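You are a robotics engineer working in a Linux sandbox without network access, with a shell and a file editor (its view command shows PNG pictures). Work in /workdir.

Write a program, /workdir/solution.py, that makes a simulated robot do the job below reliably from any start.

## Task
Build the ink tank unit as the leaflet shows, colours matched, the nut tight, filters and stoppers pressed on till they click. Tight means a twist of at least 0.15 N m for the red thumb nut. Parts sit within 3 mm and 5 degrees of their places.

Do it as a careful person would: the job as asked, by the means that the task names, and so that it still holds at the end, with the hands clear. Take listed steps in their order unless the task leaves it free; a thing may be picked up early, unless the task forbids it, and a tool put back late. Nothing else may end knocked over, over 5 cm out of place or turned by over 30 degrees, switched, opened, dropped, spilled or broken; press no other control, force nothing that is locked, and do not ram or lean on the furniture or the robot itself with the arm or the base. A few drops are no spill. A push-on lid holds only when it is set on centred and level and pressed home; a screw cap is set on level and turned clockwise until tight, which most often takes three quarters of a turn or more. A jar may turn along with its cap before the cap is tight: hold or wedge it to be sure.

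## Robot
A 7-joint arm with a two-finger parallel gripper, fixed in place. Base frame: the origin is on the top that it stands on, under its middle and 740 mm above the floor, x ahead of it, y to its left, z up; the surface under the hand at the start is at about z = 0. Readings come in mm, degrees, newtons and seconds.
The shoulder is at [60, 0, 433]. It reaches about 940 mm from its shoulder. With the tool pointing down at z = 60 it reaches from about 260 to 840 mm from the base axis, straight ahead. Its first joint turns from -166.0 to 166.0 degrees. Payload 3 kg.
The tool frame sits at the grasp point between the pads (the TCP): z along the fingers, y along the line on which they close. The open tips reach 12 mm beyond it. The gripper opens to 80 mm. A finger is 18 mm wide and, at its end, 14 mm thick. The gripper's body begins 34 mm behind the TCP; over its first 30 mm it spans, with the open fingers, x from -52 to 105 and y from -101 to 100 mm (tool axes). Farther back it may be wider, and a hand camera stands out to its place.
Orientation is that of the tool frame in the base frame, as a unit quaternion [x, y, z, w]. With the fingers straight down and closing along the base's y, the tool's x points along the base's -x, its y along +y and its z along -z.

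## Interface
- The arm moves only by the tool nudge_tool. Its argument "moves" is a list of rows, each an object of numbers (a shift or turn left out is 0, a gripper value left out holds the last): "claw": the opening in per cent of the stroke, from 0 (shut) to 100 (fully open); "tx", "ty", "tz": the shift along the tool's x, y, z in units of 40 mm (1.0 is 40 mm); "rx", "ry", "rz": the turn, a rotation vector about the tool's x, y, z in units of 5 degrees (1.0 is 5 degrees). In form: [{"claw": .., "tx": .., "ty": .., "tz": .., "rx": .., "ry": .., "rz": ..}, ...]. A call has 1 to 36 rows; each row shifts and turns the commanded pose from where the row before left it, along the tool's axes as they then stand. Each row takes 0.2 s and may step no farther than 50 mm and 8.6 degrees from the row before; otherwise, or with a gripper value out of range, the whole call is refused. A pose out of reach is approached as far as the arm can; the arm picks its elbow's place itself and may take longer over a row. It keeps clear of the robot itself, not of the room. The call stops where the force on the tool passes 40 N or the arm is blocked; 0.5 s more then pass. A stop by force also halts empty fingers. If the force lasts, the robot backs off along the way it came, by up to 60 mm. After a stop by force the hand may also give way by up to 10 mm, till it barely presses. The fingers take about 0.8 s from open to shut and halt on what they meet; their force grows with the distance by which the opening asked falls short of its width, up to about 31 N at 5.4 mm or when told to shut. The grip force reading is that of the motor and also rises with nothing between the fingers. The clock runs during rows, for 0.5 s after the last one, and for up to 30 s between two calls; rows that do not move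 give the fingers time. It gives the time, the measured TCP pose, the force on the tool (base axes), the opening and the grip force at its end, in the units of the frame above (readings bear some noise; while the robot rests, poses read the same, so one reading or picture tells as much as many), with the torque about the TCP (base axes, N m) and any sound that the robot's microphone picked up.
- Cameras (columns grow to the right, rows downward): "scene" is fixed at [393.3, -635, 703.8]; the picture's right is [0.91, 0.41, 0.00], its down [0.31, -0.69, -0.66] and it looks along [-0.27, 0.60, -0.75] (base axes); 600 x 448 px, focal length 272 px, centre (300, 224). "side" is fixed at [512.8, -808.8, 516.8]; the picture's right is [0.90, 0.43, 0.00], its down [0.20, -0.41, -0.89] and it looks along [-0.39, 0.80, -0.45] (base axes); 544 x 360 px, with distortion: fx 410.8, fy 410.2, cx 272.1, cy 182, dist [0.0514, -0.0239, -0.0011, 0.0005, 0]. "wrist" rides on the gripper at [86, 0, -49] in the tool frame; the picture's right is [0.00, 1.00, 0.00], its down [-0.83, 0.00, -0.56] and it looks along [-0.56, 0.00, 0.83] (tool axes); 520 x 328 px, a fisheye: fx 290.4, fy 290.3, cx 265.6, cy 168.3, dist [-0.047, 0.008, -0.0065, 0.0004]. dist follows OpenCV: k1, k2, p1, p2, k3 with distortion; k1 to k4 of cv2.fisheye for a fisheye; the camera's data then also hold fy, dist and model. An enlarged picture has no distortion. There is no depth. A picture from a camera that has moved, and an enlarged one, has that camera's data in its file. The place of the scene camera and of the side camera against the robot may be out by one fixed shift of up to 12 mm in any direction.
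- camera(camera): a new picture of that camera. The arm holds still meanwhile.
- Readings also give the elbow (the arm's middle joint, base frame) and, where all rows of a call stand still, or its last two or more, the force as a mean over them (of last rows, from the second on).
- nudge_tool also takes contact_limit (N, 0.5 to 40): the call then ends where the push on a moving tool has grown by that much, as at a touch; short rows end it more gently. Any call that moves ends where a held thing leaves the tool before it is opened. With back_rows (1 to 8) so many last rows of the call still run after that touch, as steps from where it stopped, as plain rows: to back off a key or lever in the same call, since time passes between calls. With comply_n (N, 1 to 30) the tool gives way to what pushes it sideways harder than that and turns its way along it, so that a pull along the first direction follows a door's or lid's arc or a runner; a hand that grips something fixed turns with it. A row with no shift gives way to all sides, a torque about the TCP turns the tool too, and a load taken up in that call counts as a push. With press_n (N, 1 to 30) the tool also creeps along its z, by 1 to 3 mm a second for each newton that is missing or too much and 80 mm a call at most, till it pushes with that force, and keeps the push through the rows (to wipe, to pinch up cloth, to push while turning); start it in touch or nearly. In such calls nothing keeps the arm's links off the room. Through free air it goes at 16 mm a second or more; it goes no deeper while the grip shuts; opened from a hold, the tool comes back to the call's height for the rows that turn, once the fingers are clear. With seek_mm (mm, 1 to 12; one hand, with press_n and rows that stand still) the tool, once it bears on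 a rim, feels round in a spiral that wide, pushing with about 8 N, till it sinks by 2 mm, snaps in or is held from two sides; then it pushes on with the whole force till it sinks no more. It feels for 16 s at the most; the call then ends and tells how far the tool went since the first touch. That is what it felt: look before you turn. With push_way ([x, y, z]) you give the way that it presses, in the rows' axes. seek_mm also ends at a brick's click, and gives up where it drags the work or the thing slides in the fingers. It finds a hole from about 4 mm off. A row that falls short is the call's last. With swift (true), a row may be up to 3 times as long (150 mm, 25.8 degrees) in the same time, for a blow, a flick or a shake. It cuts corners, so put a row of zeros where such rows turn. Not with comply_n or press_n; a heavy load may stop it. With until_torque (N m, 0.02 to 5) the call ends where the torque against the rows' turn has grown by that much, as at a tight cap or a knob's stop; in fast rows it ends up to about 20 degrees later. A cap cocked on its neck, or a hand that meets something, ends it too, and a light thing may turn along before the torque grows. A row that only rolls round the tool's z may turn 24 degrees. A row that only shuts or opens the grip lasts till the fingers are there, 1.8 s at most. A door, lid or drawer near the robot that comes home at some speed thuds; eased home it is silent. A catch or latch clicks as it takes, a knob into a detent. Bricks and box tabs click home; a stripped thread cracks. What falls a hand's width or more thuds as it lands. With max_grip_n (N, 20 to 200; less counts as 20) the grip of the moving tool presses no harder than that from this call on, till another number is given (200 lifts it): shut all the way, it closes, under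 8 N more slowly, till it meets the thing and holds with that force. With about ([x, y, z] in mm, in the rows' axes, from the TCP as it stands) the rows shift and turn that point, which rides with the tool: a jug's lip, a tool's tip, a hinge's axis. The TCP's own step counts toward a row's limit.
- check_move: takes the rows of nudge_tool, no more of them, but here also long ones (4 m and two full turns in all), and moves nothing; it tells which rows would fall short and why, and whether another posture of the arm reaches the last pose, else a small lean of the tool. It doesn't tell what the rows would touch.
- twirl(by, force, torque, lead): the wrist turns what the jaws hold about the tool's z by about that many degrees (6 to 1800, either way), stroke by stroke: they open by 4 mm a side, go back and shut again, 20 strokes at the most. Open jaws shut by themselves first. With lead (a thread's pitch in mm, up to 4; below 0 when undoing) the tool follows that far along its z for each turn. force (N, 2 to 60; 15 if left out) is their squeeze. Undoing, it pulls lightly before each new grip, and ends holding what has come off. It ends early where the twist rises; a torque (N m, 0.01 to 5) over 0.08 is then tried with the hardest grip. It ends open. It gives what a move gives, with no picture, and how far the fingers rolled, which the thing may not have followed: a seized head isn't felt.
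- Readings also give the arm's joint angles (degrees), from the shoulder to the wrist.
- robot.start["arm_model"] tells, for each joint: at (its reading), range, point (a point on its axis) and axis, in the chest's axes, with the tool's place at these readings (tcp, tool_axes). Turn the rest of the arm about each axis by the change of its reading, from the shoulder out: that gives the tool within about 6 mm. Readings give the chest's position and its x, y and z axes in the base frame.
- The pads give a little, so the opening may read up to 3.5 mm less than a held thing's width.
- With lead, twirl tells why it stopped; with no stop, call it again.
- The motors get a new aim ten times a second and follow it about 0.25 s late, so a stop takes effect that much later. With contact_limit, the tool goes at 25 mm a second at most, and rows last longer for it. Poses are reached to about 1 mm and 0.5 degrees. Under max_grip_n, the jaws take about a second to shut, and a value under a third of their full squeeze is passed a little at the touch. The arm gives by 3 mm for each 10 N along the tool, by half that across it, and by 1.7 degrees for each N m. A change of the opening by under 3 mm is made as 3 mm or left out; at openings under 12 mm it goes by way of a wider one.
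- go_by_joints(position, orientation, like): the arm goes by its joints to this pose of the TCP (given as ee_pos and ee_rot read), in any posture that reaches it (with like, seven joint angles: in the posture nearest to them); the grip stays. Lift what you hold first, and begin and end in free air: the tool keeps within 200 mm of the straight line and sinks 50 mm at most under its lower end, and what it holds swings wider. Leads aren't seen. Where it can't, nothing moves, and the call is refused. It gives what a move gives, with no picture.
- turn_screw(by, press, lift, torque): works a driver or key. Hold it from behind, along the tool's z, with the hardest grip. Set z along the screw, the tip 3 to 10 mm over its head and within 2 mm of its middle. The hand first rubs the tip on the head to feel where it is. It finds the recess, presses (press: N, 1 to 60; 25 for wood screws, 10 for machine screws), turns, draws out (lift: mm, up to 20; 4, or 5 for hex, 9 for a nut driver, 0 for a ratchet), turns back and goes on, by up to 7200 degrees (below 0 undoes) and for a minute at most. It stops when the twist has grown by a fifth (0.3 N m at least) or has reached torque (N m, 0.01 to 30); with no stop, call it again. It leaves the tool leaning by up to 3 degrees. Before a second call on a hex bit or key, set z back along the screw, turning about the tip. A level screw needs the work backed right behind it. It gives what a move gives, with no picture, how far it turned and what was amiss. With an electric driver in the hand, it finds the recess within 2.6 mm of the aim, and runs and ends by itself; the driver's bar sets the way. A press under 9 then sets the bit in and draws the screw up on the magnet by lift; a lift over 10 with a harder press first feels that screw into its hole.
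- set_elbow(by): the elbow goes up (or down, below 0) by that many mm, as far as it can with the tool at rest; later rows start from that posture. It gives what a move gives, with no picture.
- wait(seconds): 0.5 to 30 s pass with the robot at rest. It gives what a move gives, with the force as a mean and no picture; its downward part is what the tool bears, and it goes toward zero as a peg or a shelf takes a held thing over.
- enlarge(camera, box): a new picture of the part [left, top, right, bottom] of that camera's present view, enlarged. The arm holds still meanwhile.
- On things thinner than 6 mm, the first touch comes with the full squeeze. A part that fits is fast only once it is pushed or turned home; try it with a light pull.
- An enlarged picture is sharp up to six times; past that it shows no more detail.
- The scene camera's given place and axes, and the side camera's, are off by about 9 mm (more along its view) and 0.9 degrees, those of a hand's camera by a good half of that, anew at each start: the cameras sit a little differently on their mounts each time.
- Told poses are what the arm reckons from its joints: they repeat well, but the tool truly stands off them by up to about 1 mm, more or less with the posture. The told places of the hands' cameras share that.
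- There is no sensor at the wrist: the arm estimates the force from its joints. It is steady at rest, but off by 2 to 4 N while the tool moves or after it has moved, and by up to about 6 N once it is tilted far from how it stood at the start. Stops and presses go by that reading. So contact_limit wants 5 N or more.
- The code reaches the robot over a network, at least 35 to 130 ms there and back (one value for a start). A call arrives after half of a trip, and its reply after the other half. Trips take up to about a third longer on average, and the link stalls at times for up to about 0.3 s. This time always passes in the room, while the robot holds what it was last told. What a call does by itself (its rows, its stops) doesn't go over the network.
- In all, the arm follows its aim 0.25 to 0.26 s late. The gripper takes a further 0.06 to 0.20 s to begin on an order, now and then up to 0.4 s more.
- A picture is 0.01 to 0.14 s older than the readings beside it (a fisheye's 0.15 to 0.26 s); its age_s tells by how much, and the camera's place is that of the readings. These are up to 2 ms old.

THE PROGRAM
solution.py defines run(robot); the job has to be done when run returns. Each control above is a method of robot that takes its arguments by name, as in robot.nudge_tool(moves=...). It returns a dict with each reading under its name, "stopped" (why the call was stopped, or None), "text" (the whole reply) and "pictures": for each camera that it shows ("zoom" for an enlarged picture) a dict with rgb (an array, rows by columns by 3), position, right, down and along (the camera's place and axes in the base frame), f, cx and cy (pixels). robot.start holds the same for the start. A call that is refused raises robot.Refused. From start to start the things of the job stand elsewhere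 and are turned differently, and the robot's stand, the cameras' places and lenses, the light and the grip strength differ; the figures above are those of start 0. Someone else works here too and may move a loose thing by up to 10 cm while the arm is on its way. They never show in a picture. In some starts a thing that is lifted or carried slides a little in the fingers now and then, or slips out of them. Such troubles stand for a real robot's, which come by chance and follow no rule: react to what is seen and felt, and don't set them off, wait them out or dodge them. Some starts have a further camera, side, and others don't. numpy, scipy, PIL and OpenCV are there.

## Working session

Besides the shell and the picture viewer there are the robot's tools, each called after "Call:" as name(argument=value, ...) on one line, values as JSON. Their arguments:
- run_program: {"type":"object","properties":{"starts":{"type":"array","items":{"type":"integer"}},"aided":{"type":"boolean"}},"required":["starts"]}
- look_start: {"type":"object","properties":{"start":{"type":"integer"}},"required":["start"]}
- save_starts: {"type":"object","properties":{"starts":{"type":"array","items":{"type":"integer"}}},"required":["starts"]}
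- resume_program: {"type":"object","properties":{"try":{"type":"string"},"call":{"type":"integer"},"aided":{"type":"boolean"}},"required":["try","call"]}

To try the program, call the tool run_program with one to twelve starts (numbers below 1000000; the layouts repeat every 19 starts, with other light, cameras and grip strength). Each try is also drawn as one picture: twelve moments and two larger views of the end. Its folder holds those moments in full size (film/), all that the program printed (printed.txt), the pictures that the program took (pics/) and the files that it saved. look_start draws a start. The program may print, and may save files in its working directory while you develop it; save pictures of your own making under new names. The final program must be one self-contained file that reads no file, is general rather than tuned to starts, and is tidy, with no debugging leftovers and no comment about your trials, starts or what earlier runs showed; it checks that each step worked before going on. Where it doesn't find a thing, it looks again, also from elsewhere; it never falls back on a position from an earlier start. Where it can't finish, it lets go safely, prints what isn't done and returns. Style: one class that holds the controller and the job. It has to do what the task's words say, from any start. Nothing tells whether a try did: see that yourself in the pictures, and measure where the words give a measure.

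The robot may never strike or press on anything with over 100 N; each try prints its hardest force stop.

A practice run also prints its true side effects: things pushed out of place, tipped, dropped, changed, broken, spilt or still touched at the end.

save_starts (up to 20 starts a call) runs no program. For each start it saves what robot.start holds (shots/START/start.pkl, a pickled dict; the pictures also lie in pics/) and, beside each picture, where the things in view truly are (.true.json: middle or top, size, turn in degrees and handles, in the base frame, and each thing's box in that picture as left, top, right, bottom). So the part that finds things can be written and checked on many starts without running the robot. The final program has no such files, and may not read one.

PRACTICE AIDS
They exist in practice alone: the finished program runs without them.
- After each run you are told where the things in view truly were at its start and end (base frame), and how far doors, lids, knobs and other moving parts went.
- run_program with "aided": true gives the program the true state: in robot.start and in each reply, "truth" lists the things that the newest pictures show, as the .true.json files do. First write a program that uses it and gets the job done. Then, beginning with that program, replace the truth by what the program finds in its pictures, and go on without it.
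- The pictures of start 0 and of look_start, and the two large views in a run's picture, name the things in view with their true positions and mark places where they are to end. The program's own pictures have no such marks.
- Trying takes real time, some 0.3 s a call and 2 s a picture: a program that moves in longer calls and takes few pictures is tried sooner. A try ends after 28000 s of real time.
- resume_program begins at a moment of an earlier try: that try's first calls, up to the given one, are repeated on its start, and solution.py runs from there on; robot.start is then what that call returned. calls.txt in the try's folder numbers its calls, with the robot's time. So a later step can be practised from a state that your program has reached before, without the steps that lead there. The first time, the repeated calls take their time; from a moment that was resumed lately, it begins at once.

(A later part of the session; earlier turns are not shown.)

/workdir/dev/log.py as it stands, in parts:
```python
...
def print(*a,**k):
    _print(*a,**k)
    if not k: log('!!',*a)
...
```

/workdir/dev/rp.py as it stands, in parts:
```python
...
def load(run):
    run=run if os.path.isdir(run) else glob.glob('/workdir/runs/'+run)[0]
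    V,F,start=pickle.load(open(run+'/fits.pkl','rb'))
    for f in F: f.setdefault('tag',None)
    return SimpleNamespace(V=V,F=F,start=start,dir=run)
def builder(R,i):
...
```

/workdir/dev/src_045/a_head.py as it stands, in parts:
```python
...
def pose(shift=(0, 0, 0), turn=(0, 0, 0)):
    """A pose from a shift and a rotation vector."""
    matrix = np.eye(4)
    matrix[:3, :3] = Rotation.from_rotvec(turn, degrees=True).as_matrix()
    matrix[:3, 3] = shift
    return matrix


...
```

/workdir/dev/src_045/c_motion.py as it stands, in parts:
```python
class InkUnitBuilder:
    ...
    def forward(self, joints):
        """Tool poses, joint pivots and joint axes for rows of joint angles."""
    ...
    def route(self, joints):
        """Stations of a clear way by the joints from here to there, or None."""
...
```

```bash
cd /workdir && cat src/h_job*; cat dev/log.py; cat dev/g.sh
```

```text
    # ------------------------------------------------------------------ handling

    def lower(self, goal, slow):
        """Goes down to the goal, the last `slow` mm gently. Gives the height that is left if a touch stops it."""
        way = self.tool[:3, 3] - goal[:3, 3]
        above = pose(unit(way) * min(slow, np.linalg.norm(way))) @ goal
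        reply = self.nudge(self.rows(above, 5.0) + self.rows(goal, 1.5, start=above), contact_limit=TOUCH)
        *aside, left = (self.tool - goal)[:3, 3]
        if max(np.linalg.norm(aside), abs(left) / 2) > 3 and not reply["stopped"]:
            raise RuntimeError("the arm doesn't reach down there")
        return left if reply["stopped"] or left > 2 else 0.0

    def press(self, force, **options):
        """Pushes straight down."""
        return self.nudge([{}] * 10, press_n=force, push_way=(-self.tool[2, :3]).tolist(), **options)

    def check_hold(self):
        if self.gap < self.held.width - 4:
            raise RuntimeError(f"the {self.held.name} slipped in the fingers")

    def let_go(self, slack, rise):
        """Opens the fingers a little, notes where the part stays and goes up."""
        thing, self.held = self.held, None
        self.place(thing, self.tool @ thing.grip, 2.0)
        self.set_opening(max(thing.width + slack, self.gap))
        self.line(raised(self.tool, rise), 10.0)

    def rise(self):
        for station in self.way_up():
            self.line(station, 10.0)

    def close_on(self, thing, take):
        """Shuts the fingers on a thing, after a last look at it from just above."""
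        thing.failed.append(take.tool)
        self.set_opening(take.opening)
        self.go(take.joints)
        before = thing.pose
        if thing.colour == "wood":
            self.watch_trays([self.look(take.tool[:3, 3], 250)])
        else:
            fit = self.settled(thing, before, [self.look(self.middle(thing), CLOSE_UP[thing.kind][1])])
            if fit.views and fit.share < SEEN - 0.1:
                raise RuntimeError(f"the {thing.name} is no longer where it was")
            self.place(thing, fit.pose)
        change = thing.pose @ np.linalg.inv(before)
        goal = change @ take.tool
        if np.linalg.norm(turn_of(change)) > 8 or np.linalg.norm((goal - take.tool)[:3, 3]) > 4:
            raise RuntimeError(f"the {thing.name} has shifted")
        self.line(change @ take.start)
        if self.lower(goal, 4.0) > 3.0:
            raise RuntimeError(f"something was in the way of the fingers at the {thing.name}")
        miss = np.linalg.inv(self.tool) @ goal
        self.held, thing.grip, thing.width = thing, pose((0, -miss[1, 3], 0)) @ miss @ take.grip, take.width
        self.set_opening(0)
        self.rest()
        if not max(take.width - 4, 0.8) < self.gap < take.span + 1.5:
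            self.let_go(SLACK, 0)
            raise RuntimeError(f"the fingers didn't get a good hold of the {thing.name}")
        thing.width = min(take.width, self.gap + 2.5)
        thing.failed.clear()

    def pick(self, thing, take):
        self.close_on(thing, take)
        self.rise()
        self.check_hold()

    def check_grip(self):
        """Sees how the part lies in the fingers."""
        thing = self.held
        self.check_hold()
        frame = self.tool @ thing.grip
        view = self.look(self.middle(thing, frame), {"tank": 130, "bar": 200}.get(thing.kind, 45))
        pads, fits, view.hand = self.tool @ pose((0, 0, PAD_Z)), [], view.hand[:6]
        slips = [(0, 0, 1), (0, 4, 1), (0, 0, 6)] + [(turn, 8, 6) for turn in (0, 10, -10, 22, -22, 40, -40)]
        trials = [((0, turn, 0), search, (1.2, 0.3, 1.2, 0.7, play, 0.7)) for turn, search, play in slips]
        trials += [((x, 0, z), 2, (1.2, 1.2, 1.2, 6, 6, 6)) for x, z in product((-9, 9), repeat=2) if thing.kind in TURNED]
        for turn, search, spread in trials:
            guess = pads @ pose(turn=turn) @ np.linalg.inv(pads) @ frame
            fits.append(self.fit(thing, guess, [view], search, spread, pads, slop=0.1))
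            fits[-1].evidence -= 0.1 * sum(spread)
            if fits[0].share > SEEN + 0.3:
                break
        best = best_of(fits)
        if best.share < SEEN - 0.1:
            raise RuntimeError(f"I can't make out how the {thing.name} lies in the fingers")
        thing.grip = np.linalg.inv(self.tool) @ best.pose

    def lay_down(self):
        """Lays the held part on a clear place, so that it is well to take again."""
        thing = self.held
        plan = next(filter(None, (self.laying(thing, thing.grip, thing.width, *rests) for rests in self.resting_poses(thing))), None)
        if plan is None:
            raise RuntimeError(f"I find no place to lay the {thing.name} down")
        self.go(plan.joints)
        self.check_hold()
        self.lower(raised(plan.tool, -4.0), 14.0)
        self.let_go(SLACK, APPROACH)

    def cramped(self):
        """Whether the unit has been moved so near the robot's stand or the leaflet that the hand lacks room round it."""
        boxes = self.obstacles(*(thing for thing in self.things.values() if thing is not self.leaflet))
        here, there = box_gaps(raised(np.array([[self.holder.pose], [self.holder.home]]), 195), np.array([(125.0, 125.0, 135.0)]), boxes)
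        return here < min(there - (25 if self.things["clamp bar"].seated else 4), 10)

    def slide(self, thing, way, turn=np.zeros(3)):
        """Slides the unit or a tray as far along a way as one grasp allows. Tells whether there was such a grasp."""
        start, cargo, grasps, plans = thing.pose, self.cargo(thing), self.grasps(thing.kind, thing.pose), []
        steps = np.array([pose(start[:3, 3] + share * way, share * turn) @ pose(-start[:3, 3]) for share in np.linspace(0, 1, 11)])
        boxes, free = self.obstacles(thing, *cargo), self.clear_steps(thing, steps)
        for grasp in grasps:
            grasp.cost += abs(np.cross((grasp.tool - start)[:3, 3], unit(way))[2]) / 20
        for take in self.takes(thing, grasps)[:40]:
            tools = steps @ take.tool
            clear = free & (self.clearance(tools, boxes, take.opening) > 1) & self.follow(tools, take.joints)[1]
            count = np.argmin(np.append(clear, False))
            if (count - 1) / 10 * np.linalg.norm(way) > 12:
                plans.append((take.cost - count, take, steps[count - 1]))
        if plans:
            _, take, change = min(plans, key=lambda plan: plan[0])
            try:
                self.close_on(thing, take)
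                self.nudge(self.rows(change @ self.tool, 4.0), contact_limit=DRAG)
            finally:
                if self.held:
                    self.let_go(SLACK, APPROACH)
                for part in cargo * (thing is not self.holder):
                    part.pose = thing.pose @ np.linalg.inv(start) @ part.pose
        return bool(plans)

    def slide_back(self):
        """Slides the unit towards its place. Tells whether there was a way to.

        The hand goes a little farther, as the unit lags behind it. It doesn't turn the unit by the nut.
        """
        holder = self.holder
        way = (holder.home - holder.pose)[:3, 3] * (1, 1, 0)
        turn = turn_of(holder.home @ np.linalg.inv(holder.pose)) * (not self.things["thumb nut"].begun)
        holder.tries, holder.doubt = holder.tries + 1, 5.0
        slid = self.slide(holder, way + 15 * unit(way), turn)
        self.locate(holder)
        return slid

    def make_ready(self, thing):
        """Gets a part that can't go straight into the unit a step on: lays it anew, or slides a tray to make room."""
        take = next(filter(None, (self.roundabout_take(thing, awkward) for awkward in range(3))), None)
        if (not take or take.cost > 20) and any(self.slide(tray, way) for tray, way in self.tray_shifts(thing)):
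            return
        if not take:
            raise RuntimeError(f"I find no way to take the {thing.name}")
        self.pick(thing, take)
        self.lay_down()

    # ------------------------------------------------------------------ assembling

    def sight_unit(self, thing):
        """Renews from here where the unit stands, and the tank on which a part is to sit. Gives the picture."""
        view = self.look(self.seat(thing)[:3, 3], 160)
        level = raised(self.holder.pose, TABLE - self.holder.pose[2, 3])
        fit = best_of(self.fit(self.holder, level, [view], search, (3, 3, 0.4, 0.05, 0.05, 1), slop=0.05) for search in (0, 6))
        if fit.share < SEEN - 0.15:
            self.holder.doubt = 5.0
            raise RuntimeError("the unit is no longer where it was")
        self.place(self.holder, fit.pose)
        if thing.kind in PORT_Y:
            tank = self.things[f"{thing.colour} tank"]
            fit = self.fit(tank, tank.pose, [view], 1, (0.5, 0.5, 0.2, 0.2, 0.2, 0.7), slop=0.05)
            if fit.share > SEEN:
                self.place(tank, fit.pose)
        return view

    def over_seat(self, thing, frame):
        """How high a part at this pose is above its seat, or None if it isn't in line with that."""
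        offset = np.linalg.inv(self.seat(thing)) @ frame
        upright = (abs(offset[2, 2]) if thing.kind in ("nut", "bar") else offset[2, 2]) > 0.985
        x, y, z = self.middle(thing, offset)
        return z - MIDDLE[thing.kind] if upright and np.hypot(x, y) < 4 else None

    def sight_in(self, thing):
        """Brings the held part over its seat by sight. Gives the tool's pose with the part home."""
        for _ in range(3):
            plan = self.setting(thing, thing.grip, thing.width, spare=-0.3)
            if plan.cost == np.inf or not self.fit_grip(thing.kind, thing.grip):
                raise RuntimeError(f"the {thing.name} can't be set in as it is held")
            self.go(plan.joints)
            planned = self.seat(thing) @ plan.spin @ np.linalg.inv(thing.grip)
            self.check_grip()
            self.sight_unit(thing)
            goal = self.seat(thing) @ plan.spin @ np.linalg.inv(thing.grip)
            change = np.linalg.inv(planned) @ goal
            if np.linalg.norm(change[:3, 3]) < 4 and np.linalg.norm(turn_of(change)) < 3:
                self.line(raised(goal, self.tool[2, 3] - goal[2, 3]))
                return goal
        raise RuntimeError(f"the {thing.name} doesn't stay put in the fingers")

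    def set_on(self, thing):
        """Feels the held part onto its seat, and presses it on if it is one that clicks."""
        entry, clicks = ENTRY[thing.kind], thing.kind in PORT_Y
        for _ in range(3):
            goal = self.sight_in(thing)
            self.clicked = False
            if self.lower(raised(goal, entry - 2), 6.0) < 0.5:
                self.lower(raised(goal, -1.0), 6.0)
            self.check_hold()
            if self.tool[2, 3] - goal[2, 3] > (8.0 if thing.kind == "nut" else 2.0) or clicks and not self.clicked:
                self.press(PRESS[thing.kind], seek_mm=3 if thing.kind in TURNED else 4)
                self.check_hold()
            left = self.tool[2, 3] - goal[2, 3]
            if self.clicked or left < (entry - 1.5 if thing.kind in TURNED else 3.0):
                thing.begun = True
                return
            self.line(raised(self.tool, HOVER[thing.kind] - left), 10.0)
        raise RuntimeError(f"the {thing.name} doesn't go in")

    def height_on_seat(self, thing):
        """How far above its seat a part stands, as seen from here."""
        view, seat = self.sight_unit(thing), self.seat(thing)
        if thing.kind in TURNED:
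            view = self.look(self.middle(thing, seat), 70)
        tilt = 3 if thing.kind in TURNED else 1
        fit = best_of(self.fit(thing, raised(seat, height), [view], search, (0.5, 0.5, 3, tilt, tilt, 1), slop=0.2)
                      for height in (0, 3, 6, 9) for search in (0, 2))
        height = self.over_seat(thing, fit.pose)
        if fit.share < SEEN - 0.05 or height is None:
            thing.begun = False
            raise RuntimeError(f"I don't see the {thing.name} on its seat")
        self.place(thing, raised(seat, height), 0.3)
        return height

    def come_over(self, thing, tools, opening):
        """Takes the empty hand above the best of some poses at a part on its seat. Gives that pose, set by sight."""
        joints, costs = self.ways_down(tools, self.obstacles(thing), opening, HOVER[thing.kind])
        if thing.kind == "nut":
            costs += self.twirl_costs(joints)
        if costs.min() == np.inf:
            raise RuntimeError(f"I find no way to the {thing.name}")
        self.set_opening(opening)
        self.go(joints[costs.argmin()])
        before = thing.pose[:3, 3]
        self.height_on_seat(thing)
        goal = pose(thing.pose[:3, 3] - before) @ tools[costs.argmin()]
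        self.line(raised(goal, self.tool[2, 3] - goal[2, 3]))
        return goal

    def tighten(self, nut):
        """Runs the nut down the stud till the twist is reached. Tells whether it was."""
        if self.held is None:
            grips = spun(hand_pose(carry(nut.pose, (0, 0, GRIP_AT["nut"][0] + PAD_Z)), 0), 20)
            if self.lower(self.come_over(nut, grips, nut.width + 12), 4.0) > 2:
                raise RuntimeError("something was in the way of the fingers at the nut")
            self.held, nut.grip = nut, np.linalg.inv(self.tool) @ nut.pose
        start, tight = self.tool[:2, 3], False
        for _ in range(14):
            tight = "rose to the torque" in self.note(self.robot.twirl(by=300, torque=TIGHT, lead=THREAD_PITCH))["text"]
            if tight or self.room(self.joints)[:6].min() < 3 or np.linalg.norm(self.tool[:2, 3] - start) > 4:
                break
        self.let_go(SLACK, HOVER["nut"])
        return tight

    def press_home(self, thing):
        """Presses on a part's top with the shut fingers. Tells whether it clicked."""
        top = carry(thing.pose, (0, 0, TURNED[thing.kind][-1][2]))
        self.clicked = False
        self.lower(raised(self.come_over(thing, spun(hand_pose(top + (0, 0, FINGER_TIP), 0), 15), 0.0), -5.0), 9.0)
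        self.press(PRESS[thing.kind] + 2)
        self.line(raised(self.tool, HOVER[thing.kind]), 10.0)
        return self.clicked

    def make_fast(self, thing):
        """Lets go of a part on its seat, tightens it or presses it home, and checks that it sits."""
        if thing.kind == "nut":
            sits = self.tighten(thing) and self.height_on_seat(thing) < 1.8
        elif thing.kind in PORT_Y:
            sits = self.held is thing and self.clicked
            if self.held:
                self.let_go(RELEASE, HOVER[thing.kind])
                self.place(thing, raised(self.seat(thing), 2.0), 0.3)
            sits = sits or self.press_home(thing) or self.press_home(thing) or self.height_on_seat(thing) < 0.7
        else:
            if self.held:
                self.let_go(SLACK, 45.0)
            sits = thing.begun = self.height_on_seat(thing) < (4.0 if thing.kind == "bar" else 2.0)
        if not sits:
            raise RuntimeError(f"the {thing.name} doesn't sit fast yet")
        self.place(thing, self.seat(thing), 0.3)
        thing.seated = True

    # ------------------------------------------------------------------ the job

    def work_on(self, thing):
        """One go at a part: finds it, takes it, and builds it in or lays it down better."""
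        if self.holder.doubt > 1:
            self.locate(self.holder)
        while self.cramped() and self.holder.tries < MOST_TRIES:
            if self.held:
                self.lay_down()
            if not self.slide_back():
                break
        if not (self.held or thing.begun):
            self.locate(thing)
            height = self.over_seat(thing, thing.pose)
            thing.begun = height is not None and height < (ENTRY[thing.kind] if thing.kind in TURNED else 2.0) and (
                thing.kind != "tank" or thing.pose[:3, 1] @ self.holder.pose[:3, 1] > 0)
        if not (self.held or thing.begun):
            self.watch_tanks(self.middle(thing))
            take = self.direct_take(thing)
            if not take:
                return self.make_ready(thing)
            self.pick(thing, take)
        if not thing.begun:
            self.set_on(thing)
        self.make_fast(thing)

    def recover(self):
        """Gets the hand up after something went wrong, and empty unless it is the unit that has moved."""
        thing = self.held
        if thing:
            height = self.over_seat(thing, self.tool @ thing.grip)
            if thing.begun or height is not None and height < ENTRY[thing.kind] - 1.5:
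                self.let_go(RELEASE if thing.kind in PORT_Y else SLACK, 0.0)
        self.rest()
        if self.held and self.gap < 2.5:
            self.held, fallen = None, self.tool @ thing.grip
            self.place(thing, raised(fallen, TABLE - corners(self.solids(thing.kind, fallen))[:, 2].min()), 5.0)
            thing.tries -= 0.8
        elif self.held:
            thing.width = min(thing.width, self.gap + 2.5)
        if self.tool[2, 3] < 160:
            self.rise()
        if self.held and self.holder.doubt <= 1:
            self.lay_down()

    def next_part(self):
        """The part to work on: of the first kind that isn't built in, one just lost, else the least troublesome."""
        for kind in ("tank", "bar", "nut", "filter", "stopper"):
            waiting = [thing for thing in self.things.values() if thing.kind == kind and not thing.seated]
            if waiting:
                return self.held or min(waiting, key=lambda thing: (thing.doubt < 5 or thing.tries > 4, thing.tries // 2))
        return None

    def stand_clear(self):
        """Lets go of anything held where it can do no harm, and takes the hand away."""
        def set_down():
            if self.held:
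                self.lower(raised(self.tool, -self.tool[2, 3]), 30.0)
                self.let_go(SLACK, APPROACH)

        for step in (self.recover, lambda: self.held and self.lay_down(), set_down, lambda: self.go_high(heading(self.tool[:3, 3]))):
            with suppress(RuntimeError, self.robot.Refused):
                step()

    def build(self):
        troubles = 0
        while (thing := self.next_part()) and thing.tries < MOST_TRIES and troubles < MOST_TROUBLES:
            try:
                if troubles:
                    self.recover()
                thing = self.next_part()
                thing.tries += 1
                if self.known_ground is None:
                    self.get_bearings()
                    self.survey()
                self.work_on(thing)
                troubles = 0
            except (RuntimeError, self.robot.Refused) as trouble:
                print(f"Trouble with the {thing.name}: {trouble}.")
                troubles += 1
        self.stand_clear()
        missing = [thing.name for thing in self.things.values() if thing.kind in ENTRY and not thing.seated]
        print(f"Not done: {', '.join(missing)}." if missing else "The ink tank unit is built.")


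def run(robot):
    InkUnitBuilder(robot).build()


# ---- practice harness
import time,pickle,copy,sys,traceback
np.set_printoptions(precision=1,suppress=True,linewidth=200)
LOG=open('log.txt','w'); FITS=[]; VIEWS=[]; CUR={}
def log(*a): print(*a,file=LOG,flush=True)
class Spy:
    def __init__(s,r): s.r=r; s.n=0; s.truth={}; s.t=0
    def __getattr__(s,k):
        a=getattr(s.r,k)
        if k in('start','Refused'): return a
        def call(**kw):
            s.n+=1
            try: r=a(**kw)
            except s.r.Refused as e: log('   #%d'%s.n,k,'REFUSED',e); s.n-=1; raise
            if k=='check_move':
                if 'short' in r['text']: log('   #%d'%s.n,k,r['text'][:150])
                return r
            s.t=r.get('time',s.t)
            for t in r.get('truth',[]) or []: s.truth[t['name']]=t
            if k=='enlarge': s.rgb=r['pictures']['zoom']['rgb']; return r
            extra=[l for l in r['text'].split('\n') if l.strip() and not l.startswith(('time','ee_','force:','ft_','finger','gripper_','joint a','joints allow','mean force','elbow','chest','truth'))]
            opts={q:v for q,v in kw.items() if q in('contact_limit','press_n','seek_mm','by')}
            if opts or r['stopped'] or 'sound' in r['text'] or 'heard' in r['text'] or 'out of reach' in r['text'] or (k=='nudge_tool' and kw['moves'][0].get('claw')==0) or 0:
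                log('   #%d'%s.n,k,opts,np.array(r['ee_pos']),'F',np.array(r['force']),'gap',r['finger_gap'],np.array(r['joint angles']).round() if k=='twirl' or r['stopped'] and 'limit' in r['stopped'] else '',' | '.join(extra).split('; the commanded')[0][:260],repr(r['heard']) if 'heard' in r else '')
            return r
        return call
def wrap(name,after=None,before=None):
    f=getattr(InkUnitBuilder,name)
    def g(self,*a,**k):
        if before: before(self,*a,**k)
        t0=time.process_time(); old=CUR.get('in'); CUR['in']=name if name not in('fit','sightings','settled','look') else old
        try: r=f(self,*a,**k)
        finally: CUR['in']=old
        CUR['dt']=time.process_time()-t0
        if after: after(self,r,*a,**k)
        return r
    setattr(InkUnitBuilder,name,g)
def state(b): return copy.deepcopy(dict(things=b.things,held=b.held and b.held.name,mount=b.mount,tool=b.tool,joints=b.joints,gap=b.gap,known_ground=b.known_ground))
def terr(b,t,P):
    n={'holder':'ink tank holder','thumb nut':'red thumb nut'}.get(t.name,t.name.replace(' tank',' ink tank').replace(' filter',' air filter'))
    u=b.robot.truth.get(n)
    if not u or t.kind=='leaflet': return ''
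    c=carry(P,(0,0,{'tank':41.5,'bar':0,'holder':52.5}.get(t.kind) if t.kind not in TURNED else TURNED[t.kind][-1][2]/2))
    return 'err %s'%(c-u['centre'])
def after_look(b,v,*a):
    v.id=len(VIEWS); VIEWS.append(dict(png=cv2.imencode('.jpg',b.robot.rgb,[1,98,cv2.IMWRITE_JPEG_SAMPLING_FACTOR,cv2.IMWRITE_JPEG_SAMPLING_FACTOR_444])[1],told=v.told,tool=v.tool,hand=v.hand,f=v.f,centre=v.centre,tag=CUR.get('in')))
wrap('look',after_look)
def after_fit(b,r,t,guess,views,*a,**k):
    if CUR.get('s') or t.kind=='fingers': return
    FITS.append(dict(name=t.name,views=[v.id for v in views],guess=guess,pose=r.pose,args=a,kw=k,state=state(b),tag=CUR.get('in'),fn='fit'))
    d=r.pose@np.linalg.inv(guess)
    log('  fit%d'%(len(FITS)-1),CUR.get('in'),t.name,'share %.2f ev %.1f'%(r.share,r.evidence),'moved',b.middle(t,r.pose)-b.middle(t,guess),turn_of(d),terr(b,t,r.pose))
wrap('fit',after_fit)
def after_s(b,F,t,views,*a,**k):
    CUR['s']=0; FITS.append(dict(name=t.name,views=[v.id for v in views],pose=F[0].pose if F else None,args=a,kw=k,state=state(b),tag=CUR.get('in'),fn='sightings'))
    log('  sight%d'%(len(FITS)-1),CUR.get('in'),t.name,['%.2f/%.1f'%(f.share,f.evidence) for f in F[:3]],*([b.middle(t,F[0].pose),'axis',F[0].pose[:3,2],terr(b,t,F[0].pose)] if F else []),'%.1fs'%CUR['dt'])
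wrap('sightings',after_s,lambda *a,**k:CUR.update(s=1))
for n in('get_bearings','survey','examine','locate','check_grip','sight_unit','watch_tanks','search','come_over'): wrap(n)
wrap('mount_by_fingers',lambda b,r:log('fingers',r[0]))
wrap('work_on',None,lambda b,t:log('== %s call %d t %.0f cpu %.0f'%(t.name,b.robot.n,b.robot.t,time.process_time())))
def after_take(b,r,t,*a):
    FITS.append(dict(name=t.name,state=state(b),fn='take'))
    log('  take%d'%(len(FITS)-1),None if r is None else 'cost %.1f w %.0f tool z %s at %s part in hand %s'%(r.cost,r.width,r.tool[:3,2].round(2).tolist(),r.tool[:3,3],r.grip[:3,3]),'%.1fs'%CUR['dt'])
wrap('direct_take',after_take); wrap('roundabout_take',after_take); wrap('close_on'); wrap('tray_shifts',lambda b,r,t:log('  shifts',[x[1] for x in r],'%.1fs'%CUR['dt'])); wrap('slide',None,lambda b,t,w,*a:log('  SLIDE',t.name,w))
wrap('set_on',lambda b,r,t:log('  set_on done')); wrap('lower',lambda b,r,*a:log('  lower left %.1f'%r))
wrap('height_on_seat',lambda b,r,t:log('  height',r))
wrap('lay_down',lambda b,r:log('  laid'))
wrap('route',lambda b,r,j:r is None and log('  NO ROUTE',b.joints,j))
wrap('recover',None,lambda b:log('  RECOVER'))
wrap('face',lambda b,r,*a,**k:r or log('  NO FACE',a[:2]))
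_print=print
def print(*a,**k):
    _print(*a,**k)
    if not k: log('!!',*a)
def run(robot):
    b=InkUnitBuilder(Spy(robot))
    try: b.build()
    finally:
        log('end t %.0f cpu %.0f calls %d'%(b.robot.t,time.process_time(),b.robot.n))
        pickle.dump((VIEWS,FITS,robot.start),open('fits.pkl','wb'))
#!/bin/bash
# short digest of run logs
for d in /workdir/runs/$1*; do echo "#### $(basename $d)"; grep -E "!!|NO ROUTE|NO FACE|REFUSED|laid|^end|search|passed its|blocked|thud" $d/log.txt | grep -v "sight.* search" | cut -c1-${2:-170}; done
```

```bash
cd /workdir && cat dev/rp.py; ls runs | tail -15; grep -n "NO ROUTE" runs/04[56]*/log.txt | cut -c1-220
```

```text
"""replay helper: load fits.pkl of a run"""
import sys,pickle,copy,numpy as np,cv2,glob,os
from types import SimpleNamespace
np.set_printoptions(precision=1,suppress=True,linewidth=200)
src=''.join(open(f).read() for f in sorted(glob.glob('/workdir/src/[a-y]_*.py')))
exec(compile(src,'sol','exec'),globals())
class Rb:
    class Refused(Exception): pass
def load(run):
    run=run if os.path.isdir(run) else glob.glob('/workdir/runs/'+run)[0]
    V,F,start=pickle.load(open(run+'/fits.pkl','rb'))
    for f in F: f.setdefault('tag',None)
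    return SimpleNamespace(V=V,F=F,start=start,dir=run)
def builder(R,i):
    r=Rb(); r.start=R.start; b=InkUnitBuilder(r); s=copy.deepcopy(R.F[i]['state'])
    for n,t in s['things'].items(): vars(b.things[n]).update(vars(t))
    b.held=s['held'] and b.things[s['held']]
    for k in('mount','tool','joints','gap','known_ground'): setattr(b,k,s[k])
    for t in [b.holder]+b.trays:
        if t.home is None: t.home=s['home'] if t is b.holder and s.get('home') is not None else t.pose

    return b
def view(R,b,k):
    d=R.V[k]; rgb=cv2.imdecode(d['png'],1)
    v=SimpleNamespace(logs=np.log(cv2.GaussianBlur(rgb.astype(np.float32),(0,0),0.8)+12),blurred={},rgb=rgb,id=k,**{q:d[q] for q in('told','tool','hand','f','centre')})
    return b.settle_eye(v)
def overlay(b,v,items,h=420):
    im=np.ascontiguousarray(v.rgb[...,::-1]).copy()
    for (t,P),c in zip(items,[(0,255,0),(255,0,255),(0,255,255),(255,255,0)]*9):
        o=outline(v,t,P,0.8*GRAIN[t.kind]/2)
        for p in o.pixels: cv2.circle(im,(int(round(p[0])),int(round(p[1]))),1,c,-1)
    return cv2.resize(im,(int(im.shape[1]*h/im.shape[0]),h),interpolation=cv2.INTER_AREA)
def sheet(ims,cols=3,path='/tmp/a.png'):
    w=max(i.shape[1] for i in ims); h=max(i.shape[0] for i in ims); rows=-(-len(ims)//cols)
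    S=np.zeros((rows*h,cols*w,3),np.uint8)
    for k,i in enumerate(ims): S[k//cols*h:k//cols*h+i.shape[0],k%cols*w:k%cols*w+i.shape[1]]=i
    cv2.imwrite(path,S)
def show(R,ids,cols=3,h=380):
    ims=[]
    for i in ids:
        f=R.F[i]; b=builder(R,i); t=b.things[f['name']]
        for k in f['views'][:3]:
            im=overlay(b,view(R,b,k),[(t,f['pose'])] if f['pose'] is not None else [],h); cv2.putText(im,'%d %s'%(i,f['name']),(5,18),0,0.6,(255,255,255),2); ims.append(im)
    sheet(ims,cols)
if __name__=='__main__':
    show(load(sys.argv[1]),[int(a) for a in sys.argv[2:]])
045_start44
045_start48
045_start8
046_start59
046_start60
046_start61
046_start62
046_start64
046_start66
046_start67
046_start68
046_start71
046_start72
046_start74
046_start75
runs/045_start48/log.txt:55:  NO ROUTE [  41.9  -20.7  -20.8  157.4   -6.    28.9 -193.5] [-19.7 -24.5 -22.2 154.3  17.9  64.3  51. ]
runs/046_start59/log.txt:5:  NO ROUTE [-34.9 -27.2  -5.2 150.   -3.5  71.1  -2.8] [ -30.2  -10.3   24.1  164.2 -137.5  -25.6 -105. ]
runs/046_start59/log.txt:6:  NO ROUTE [-34.9 -27.2  -5.2 150.   -3.5  71.1  -2.8] [ -31.   -13.3   24.6  165.6 -135.8  -22.7  -87. ]
runs/046_start59/log.txt:7:  NO ROUTE [-34.9 -27.2  -5.2 150.   -3.5  71.1  -2.8] [ -33.   -16.2   28.5  165.8 -138.3  -20.4  -63. ]
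runs/046_start59/log.txt:8:  NO ROUTE [-34.9 -27.2  -5.2 150.   -3.5  71.1  -2.8] [ 42.   -9.7 -11.2 164.3 142.5 -25.3 105. ]
runs/046_start59/log.txt:9:  NO ROUTE [-34.9 -27.2  -5.2 150.   -3.5  71.1  -2.8] [ 55.3 -13.5 -23.4 166.4 135.3 -23.5  93. ]
runs/046_start59/log.txt:10:  NO ROUTE [-34.9 -27.2  -5.2 150.   -3.5  71.1  -2.8] [ 62.4 -17.2 -31.3 167.3 132.5 -22.1  75. ]
runs/046_start64/log.txt:69:  NO ROUTE [ 22.4  23.4  14.5 169.5 -15.4 -21.1 -40.3] [ -29.5   10.5   32.2  162.6 -132.2  -11.4   45. ]
runs/046_start64/log.txt:72:  NO ROUTE [  6.2  12.8  27.1 172.  -28.4 -12.4 -30. ] [  16.9   20.     3.8  152.6   -2.6   21.4 -177. ]
runs/046_start72/log.txt:4:  NO ROUTE [-34.9 -26.9  -5.2 149.9  -3.4  71.1  -2.8] [ -22.9  -12.8   20.3  164.5 -139.7  -26.6  -99. ]
runs/046_start72/log.txt:5:  NO ROUTE [-34.9 -26.9  -5.2 149.9  -3.4  71.1  -2.8] [ -27.4  -15.6   24.5  165.3 -138.   -24.2  -81. ]
runs/046_start72/log.txt:6:  NO ROUTE [-34.9 -26.9  -5.2 149.9  -3.4  71.1  -2.8] [ -30.7  -18.    29.4  164.9 -140.8  -22.2  -57. ]
runs/046_start72/log.txt:7:  NO ROUTE [-34.9 -26.9  -5.2 149.9  -3.4  71.1  -2.8] [ 35.1 -10.7  -6.2 163.  146.5 -26.4  99. ]
runs/046_start72/log.txt:8:  NO ROUTE [-34.9 -26.9  -5.2 149.9  -3.4  71.1  -2.8] [ 50.8 -14.  -20.  164.7 140.1 -24.7  87. ]
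runs/046_start72/log.txt:9:  NO ROUTE [-34.9 -26.9  -5.2 149.9  -3.4  71.1  -2.8] [ 65.4 -18.8 -33.  166.4 133.1 -24.6  75. ]
runs/046_start72/log.txt:624:  NO ROUTE [-40.7   4.3  58.  164.7 155.8 -12.8 -10.6] [ 10.6 -29.5  -5.4 151.9  -2.3  71.5   3. ]
```

```bash
cd /workdir && grep -n -B14 -A6 "NO ROUTE" runs/046_start64/log.txt | cut -c1-230 | head -90; df -h /workdir /tmp | cat; free -m
```

```text
55-  fit53 examine tank tray share 0.00 ev -0.0 moved [0. 0. 0.] [ 0. -0. -0.] 
56-== cyan tank call 117 t 228 cpu 119
57-  sight54 examine cyan tank ['0.85/9.8', '0.85/9.8', '0.84/9.6'] [270.2 240.2  43.2] axis [-0.  0.  1.]  4.6s
58-  fit55 examine cyan tank share 0.82 ev 9.1 moved [-0.4  0.1 -0. ] [ 0. -0. -0.] 
59-  fit56 examine fittings tray share 0.00 ev -0.0 moved [0. 0. 0.] [-0. -0.  0.] 
60-  fit57 examine tank tray share 0.91 ev 6.5 moved [ 0.8  0.1 -0. ] [ 0. -0. -0.] 
61-  fit58 watch_tanks magenta tank share 0.87 ev 5.4 moved [-0.1  0.7  3. ] [-0.3  0.2 -0. ] 
62-  fit59 watch_tanks yellow tank share 0.86 ev 5.6 moved [-0.4 -0.3  0.6] [ 0.  -0.2 -0.1] 
63-  fit60 watch_tanks black tank share 0.84 ev 2.9 moved [-0.5 -2.3 -1.4] [-0.   0.4 -0. ] 
64-  take61 cost 6.9 w 50 tool z [0.0, 0.24, -0.97] at [269.8 239.5  75.5] part in hand [16.  -0.  67.3] 0.3s
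65-  fit62 close_on cyan tank share 0.72 ev 4.4 moved [-0.1  1.4 -0. ] [-0.  -0.   0.4] 
66-   #133 nudge_tool {'contact_limit': 7.0} [269.2 241.5  75.8] F [-1.3 -0.5  0.9] gap 58.0   
67-  lower left 0.0
68-   #134 nudge_tool {} [269.2 241.4  75.8] F [-1.2 -0.1  1.2] gap 50.1   
69:  NO ROUTE [ 22.4  23.4  14.5 169.5 -15.4 -21.1 -40.3] [ -29.5   10.5   32.2  162.6 -132.2  -11.4   45. ]
70-!! Trouble with the cyan tank: I find no clear way for the arm.
71-  RECOVER
72:  NO ROUTE [  6.2  12.8  27.1 172.  -28.4 -12.4 -30. ] [  16.9   20.     3.8  152.6   -2.6   21.4 -177. ]
73-!! Trouble with the cyan tank: I find no clear way for the arm.
74-  RECOVER
75-   #144 go_by_joints REFUSED it found no way there; nothing moved
76-   #153 nudge_tool {'contact_limit': 7.0} [387.4 130.6  69.9] F [-0.2 -0.2  1.9] gap 50.1  stopped in row 16: the force on the tool changed by as much as was asked 
77-  lower left 4.1
78-  laid
Filesystem      Size  Used Avail Use% Mounted on
/dev/vda        252G  5.6G   76G   7% /
/dev/vda        252G  5.6G   76G   7% /
               total        used        free      shared  buff/cache   available
Mem:            3984         328        3604          13         281        3656
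Swap:              0           0           0
```

```bash
cd /workdir && cat > /tmp/r1.py <<'EOF'
import sys; sys.path.insert(0,'/workdir/dev')
from rp import *
import time
R=load('046_start64')
b=builder(R,62); t=b.things['cyan tank']; 
b2=builder(R,63)
print(R.F[63]['name'],R.F[63]['tag'])
t.grip=b2.things['cyan tank'].grip; t.width=50; b.held=t; b.gap=50.1
for j0,j1 in (([22.4,23.4,14.5,169.5,-15.4,-21.1,-40.3],[-29.5,10.5,32.2,162.6,-132.2,-11.4,45.]),([6.2,12.8,27.1,172.,-28.4,-12.4,-30.],[16.9,20.,3.8,152.6,-2.6,21.4,-177.])):
    b.joints=np.array(j0); j1=np.array(j1)
    T=b.forward(np.array([j0,j1]))[0]; b.tool=T[0]
    print(T[:,:3,3],T[:,:3,2])
    orig=b.path_gaps
    def pg(st,boxes):
        g=orig(st,boxes); print(len(st),g.round().astype(int).tolist()); return g
    b.path_gaps=pg
    t0=time.time(); print(b.route(j1) is not None,time.time()-t0); b.path_gaps=orig
print(b.limits)
for n,x in b.things.items(): print(n,x.pose[:3,3],x.doubt)
EOF
python3 /tmp/r1.py | cut -c1-260 | awk 'NR<18 || (NR>52 && NR<72) || NR>104'
```

```text
cyan tank examine
[[269.3 241.4 116. ]
 [266.7 127.9 179.3]] [[ 0.   0.2 -1. ]
 [ 0.   0.2 -1. ]]
2 [10, 3, -3, -7, -11, -13, -9, -5, -5, -2, -1, -4, -6, -9, -4, 3, 8, 10, 9, 7, 5, 7, 9, 11, 14, 16, 15, 18]
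3 [10, 8, 7, 7, 8, 10, 10, 7, 4, 5, 8, 4, 1, -4, -9, -13, -15, -10, -4, -1, 1, 2, 2, 1, 0, 2, 5, 8, 11, 15, 14, 18]
3 [10, 3, -3, -7, -11, -13, -9, -5, -5, -2, -1, -4, -6, -9, -4, 3, 8, 10, 9, 7, 5, 7, 9, 11, 14, 16, 15, 18, 18, 18, 18]
4 [10, 8, 7, 7, 8, 10, 10, 7, 4, 5, 8, 4, 1, -4, -9, -13, -15, -10, -4, -1, 1, 2, 2, 1, 0, 2, 5, 8, 11, 15, 14, 18, 18, 18, 18]
5 [10, 8, 7, 7, 8, 10, 10, 14, -1, 1, 4, 7, 11, 15, 20, 25, 25, 25, 25, 25, 25, 25, 25, 25, 25, 25, 25, 25, 25, 25, 25, 25, 25, 25, 25, 25, 25, 25, 25, 25, 25, 25, 25, 25, 25, 25, 25, 25, 25, 25, 25, 25, 25, 25, 25, 25, 25, 25, 25, 25, 25, 25, 25, 24, 22, 21, 
6 [10, 8, 7, 7, 8, 10, 10, 13, 3, -4, -2, 1, 5, 10, 16, 22, 25, 25, 25, 25, 25, 25, 25, 25, 25, 25, 25, 25, 25, 25, 25, 25, 25, 25, 25, 25, 25, 25, 25, 25, 25, 25, 25, 25, 25, 25, 25, 25, 25, 25, 25, 25, 25, 25, 25, 25, 25, 25, 25, 25, 25, 25, 25, 25, 25, 25, 
3 [10, 4, -2, -8, -13, -15, -10, -9, -5, 0, 6, 9, 4, -1, -6, -10, -15, -20, -24, -28, -28, -26, -21, -17, -13, -10, -8, -6, -5, -5, -6, -4, -1, 1, 5, 8, 11, 15, 15, 18]
3 [10, 3, -4, -10, -13, -10, -8, -5, 0, 5, 3, 1, -3, -6, -2, 4, 6, 7, 7, 7, 5, 2, 3, 5, 8, 11, 14, 18, 16, 18, 18, 18, 18, 18, 18]
4 [10, 4, -2, -8, -13, -15, -10, -9, -5, 0, 6, 9, 4, -1, -6, -10, -15, -20, -24, -28, -28, -26, -22, -17, -14, -11, -9, -7, -6, -6, -6, -7, -4, -2, 2, 5, 9, 13, 17, 16, 18, 18, 18, 18, 18, 18]
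5 [10, 4, -2, -8, -13, -15, -10, -9, -5, 0, 6, 9, 4, -1, -6, -10, -15, -20, -24, -28, -28, -21, -14, -7, 0, 7, 14, 21, 25, 25, 25, 25, 25, 25, 25, 25, 25, 25, 25, 25, 25, 25, 25, 25, 25, 25, 25, 25, 25, 25, 25, 25, 25, 25, 25, 25, 25, 25, 25, 25, 25, 25, 25, 2
6 [10, 4, -2, -8, -13, -15, -10, -9, -5, 0, 6, 9, 4, -1, -6, -10, -15, -20, -24, -28, -28, -21, -13, -6, 2, 9, 17, 25, 25, 25, 25, 25, 25, 25, 25, 25, 25, 25, 25, 25, 25, 25, 25, 25, 25, 25, 25, 25, 25, 25, 25, 25, 25, 25, 25, 25, 25, 25, 25, 25, 25, 25, 25, 2
3 [10, 9, 7, 4, 3, 1, -1, -3, -5, -6, 1, 6, 10, 13, 13, 8, 3, -1, -6, -10, -14, -19, -23, -26, -30, -33, -36, -39, -39, -35, -32, -26, -19, -16, -13, -10, -9, -8, -7, -6, -3, -1, 2, 4, 7, 10, 13, 15, 17, 18]
3 [10, 0, -7, -6, -5, -3, 3, 11, 14, 12, 7, 3, -1, -5, -4, 0, 2, 4, 6, 6, 5, 4, 2, 0, 4, 8, 12, 17, 23, 25, 25, 24, 18, 18, 19, 19, 19, 19, 19, 19, 19, 18, 18]
4 [10, 6, 1, -4, -10, -15, -20, -25, -30, -32, -27, -22, -17, -12, -8, -2, 1, 10, 20, 25, 25, 25, 25, 25, 25, 25, 25, 25, 25, 25, 25, 25, 25, 25, 25, 25, 25, 25, 25, 25, 25, 25, 25, 25, 25, 25, 25, 25, 25, 25, 25, 25, 25, 25, 25, 25, 25, 25, 25, 25, 25, 25, 25
5 [10, 6, 1, -4, -10, -15, -20, -25, -30, -32, -27, -22, -17, -12, -8, -2, 1, 10, 20, 25, 25, 25, 25, 25, 25, 25, 25, 25, 25, 25, 25, 25, 25, 25, 25, 25, 25, 25, 25, 25, 25, 25, 25, 25, 25, 25, 25, 25, 25, 25, 25, 25, 25, 25, 25, 25, 25, 25, 25, 25, 25, 25, 25
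6 [10, 6, 1, -4, -10, -15, -20, -25, -30, -32, -27, -22, -17, -12, -8, -2, 1, 10, 20, 25, 25, 25, 25, 25, 25, 25, 25, 25, 25, 25, 25, 25, 25, 25, 25, 25, 25, 25, 25, 25, 25, 25, 25, 25, 25, 25, 25, 25, 25, 25, 25, 25, 25, 25, 25, 25, 25, 25, 25, 25, 25, 25, 25
False 0.5668447017669678
[[268.8 241.9 156.2]
 [387.6 130.4 109.9]] [[ 0.   0.2 -1. ]
 [-0.2 -0.1 -1. ]]
2 [10, 14, 16, 10, 5, 1, -3, -6, -8, -7, -4, -2, 1, 4, 7, 10, 13, 17, 20, 24, 25, 25, 25, 25, 25, 25, 25, 25, 25, 25, 25, 25, 25, 25, 25]
3 [10, 10, 10, 10, 14, 16, 10, 5, 1, -3, -6, -8, -7, -4, -2, 1, 4, 7, 10, 13, 17, 20, 24, 25, 25, 25, 25, 25, 25, 25, 25, 25, 25, 25, 25, 25, 25, 25]
3 [10, 15, 15, 9, 4, 0, -4, -7, -4, -1, 2, 6, 9, 12, 16, 19, 22, 25, 25, 25, 25, 25, 25, 25, 25, 25, 25, 25, 25, 25, 25, 25, 25, 25, 25, 25, 25, 25, 25, 25, 25]
4 [10, 10, 10, 10, 15, 15, 9, 4, 0, -4, -7, -4, -1, 2, 6, 9, 12, 16, 19, 22, 25, 25, 25, 25, 25, 25, 25, 25, 25, 25, 25, 25, 25, 25, 25, 25, 25, 25, 25, 25, 25, 25, 25, 25]
5 [10, 10, 10, 10, 14, 5, -1, 1, 5, 12, 17, 22, 25, 25, 25, 25, 25, 25, 25, 25, 25, 25, 25, 25, 25, 25, 25, 25, 25, 25, 25, 25, 25, 25, 25, 25, 25, 25, 25, 25, 25, 25, 25, 25, 25, 25, 25, 25, 25, 25, 25, 25, 25, 25, 25, 25, 25, 25, 25, 25, 25, 25]
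6 [10, 10, 10, 10, 14, 3, 0, 3, 6, 11, 15, 21, 25, 25, 25, 25, 25, 25, 25, 25, 25, 25, 25, 25, 25, 25, 25, 25, 25, 25, 25, 25, 25, 25, 25, 25, 25, 25, 25, 25, 25, 25, 25, 25, 25, 25, 25, 25, 25, 25, 25, 25, 25, 25, 25, 25, 25, 25, 25, 25, 25, 25, 25, 25, 25, 2
3 [10, 8, 7, 6, 8, 8, 4, 1, -3, -6, -10, -13, -17, -20, -24, -27, -27, -23, -18, -14, -9, -5, 0, 4, 9, 13, 10, 6, 5, 6, 4, 1, -3, 0, 3, 6, 9, 12, 16, 19, 23, 25, 25, 25, 25, 25, 25, 25, 25, 25, 25, 25, 25, 25, 25, 25]
3 [10, 16, 14, 8, 2, -1, -2, -2, 2, 6, 9, 13, 17, 21, 24, 25, 25, 25, 25, 25, 25, 25, 25, 25, 25, 25, 25, 25, 25, 25, 25, 25, 25, 25, 25, 25, 25, 25, 25, 25, 25, 25, 25, 25, 25, 25]
4 [10, 8, 7, 6, 8, 8, 4, 1, -3, -6, -10, -13, -17, -20, -24, -27, -27, -23, -18, -14, -9, -5, 0, 4, 9, 14, 18, 23, 25, 25, 25, 25, 25, 25, 25, 25, 25, 25, 25, 25, 25, 25, 25, 25, 25, 25, 25, 25, 25, 25, 25, 25, 25, 25, 25, 25, 25, 25, 25, 25, 25, 25, 25, 25, 2
5 [10, 8, 7, 6, 8, 8, 4, 1, -3, -6, -10, -13, -17, -20, -24, -27, -27, -19, -12, -4, 3, 11, 18, 25, 25, 25, 25, 25, 25, 25, 25, 25, 25, 25, 25, 25, 25, 25, 25, 25, 25, 25, 25, 25, 25, 25, 25, 25, 25, 25, 25, 25, 25, 25, 25, 25, 25, 25, 25, 25, 25, 25, 25, 25, 
6 [10, 8, 7, 6, 8, 8, 4, 1, -3, -6, -10, -13, -17, -20, -24, -27, -27, -19, -12, -4, 3, 11, 18, 25, 25, 25, 25, 25, 25, 25, 25, 25, 25, 25, 25, 25, 25, 25, 25, 25, 25, 25, 25, 25, 25, 25, 25, 25, 25, 25, 25, 25, 25, 25, 25, 25, 25, 25, 25, 25, 25, 25, 25, 25, 
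3 [10, 12, 13, 13, 14, 14, 11, 8, 5, 2, -1, -4, -8, -11, -15, -18, -22, -25, -28, -31, -33, -36, -38, -38, -34, -29, -25, -20, -15, -10, -5, 0, 5, 10, 15, 20, 19, 16, 19, 22, 25, 25, 25, 25, 25, 21, 16, 11, 6, 2, -2, -5, -6, -7, -7, -7, 1, 10, 17, 19, 21, 25, 
6 [10, 8, 6, 3, 0, -4, -8, -8, -6, -8, -6, -1, 5, 12, 20, 25, 25, 25, 25, 25, 25, 25, 25, 25, 25, 25, 25, 25, 25, 25, 25, 25, 25, 25, 25, 25, 24, 22, 23, 25, 25, 25, 25, 25, 25, 25, 25, 25, 25, 25, 25, 25, 25, 25, 25, 25, 25, 25, 25, 25, 25, 25, 25, 25, 25, 25
3 [10, 8, 6, 3, 0, -4, -8, -11, -12, -9, -6, -7, -2, 3, 10, 18, 25, 25, 25, 25, 25, 25, 25, 25, 25, 25, 25, 25, 25, 25, 25, 25, 25, 25, 25, 25, 25, 25, 25, 25, 25, 25, 25, 25, 25, 25, 25, 25, 25, 25, 25, 25, 23, 14, 6, -1, -8, -7, -8, -5, 2, 9, 13, 10, 6, 2, 7
3 [10, 15, 7, 0, -3, -2, 3, 7, 10, 13, 17, 20, 24, 25, 25, 25, 25, 25, 25, 25, 25, 25, 25, 25, 25, 25, 25, 25, 25, 25, 25, 25, 25, 25, 25, 25, 25, 20, 14, 9, 3, -3, -8, -14, -14, -6, 3, 12, 21, 25, 25, 25, 25, 25, 25, 25, 25, 25, 25, 24, 23, 22, 22, 22, 23, 24
4 [10, 8, 6, 3, 0, -4, -8, -11, -12, -9, -6, -7, -2, 3, 10, 18, 25, 25, 25, 25, 25, 25, 25, 25, 25, 25, 25, 25, 25, 25, 25, 25, 25, 25, 25, 25, 25, 25, 25, 25, 25, 25, 25, 25, 25, 25, 25, 25, 25, 25, 25, 25, 25, 25, 25, 25, 25, 25, 25, 25, 25, 25, 25, 25, 25, 
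5 [10, 8, 6, 3, 0, -4, -8, -11, -12, -9, -6, -7, -2, 3, 10, 18, 25, 25, 25, 25, 25, 25, 25, 25, 25, 25, 25, 25, 25, 25, 25, 25, 25, 25, 25, 25, 25, 25, 25, 25, 25, 25, 25, 25, 25, 25, 25, 25, 25, 24, 25, 25, 25, 25, 25, 25, 25, 25, 25, 25, 25, 25, 25, 25, 25, 
6 [10, 8, 6, 3, 0, -4, -8, -11, -12, -9, -6, -7, -2, 3, 10, 18, 25, 25, 25, 25, 25, 25, 25, 25, 25, 25, 25, 25, 25, 25, 25, 25, 25, 25, 25, 25, 25, 25, 25, 25, 25, 25, 25, 25, 25, 25, 25, 25, 25, 25, 25, 25, 25, 25, 25, 25, 25, 25, 25, 25, 25, 25, 25, 25, 25, 
False 0.4577462673187256
[[-164.  164.]
 [ -99.   99.]
 [-164.  164.]
 [   6.  174.]
 [-164.  164.]
 [ -33.  179.]
 [-209.  119.]]
holder [267.   50.1  -0.2] 0.5
leaflet [493.8  46.1  -0.7] 4.0
fittings tray [ 306.5 -241.2    0. ] 1.0
tank tray [307.5 340.    0. ] 1.0
cyan tank [269.8 240.3   6.3] 0.5
magenta tank [353.5 257.2   3.5] 4.0
yellow tank [230.7 300.8   4.9] 4.0
black tank [371.7  44.4  -1.7] 4.0
thumb nut [ 307.2 -403.9   -1. ] 4.0
cyan filter [ 331.6 -320.2   14.8] 0.5
magenta filter [ 358.8 -199.5   11.8] 4.0
yellow filter [390.3  -5.8   8.8] 0.5
black filter [ 416.8 -276.3   12.1] 4.0
cyan stopper [ 163.6 -419.     8.3] 0.5
magenta stopper [ 237.4 -418.8    8.3] 0.5
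yellow stopper [  83.7 -199.     8.3] 0.5
black stopper [ 251.9 -367.2   14.3] 0.5
clamp bar [287.5 360.5  17.2] 4.0
```

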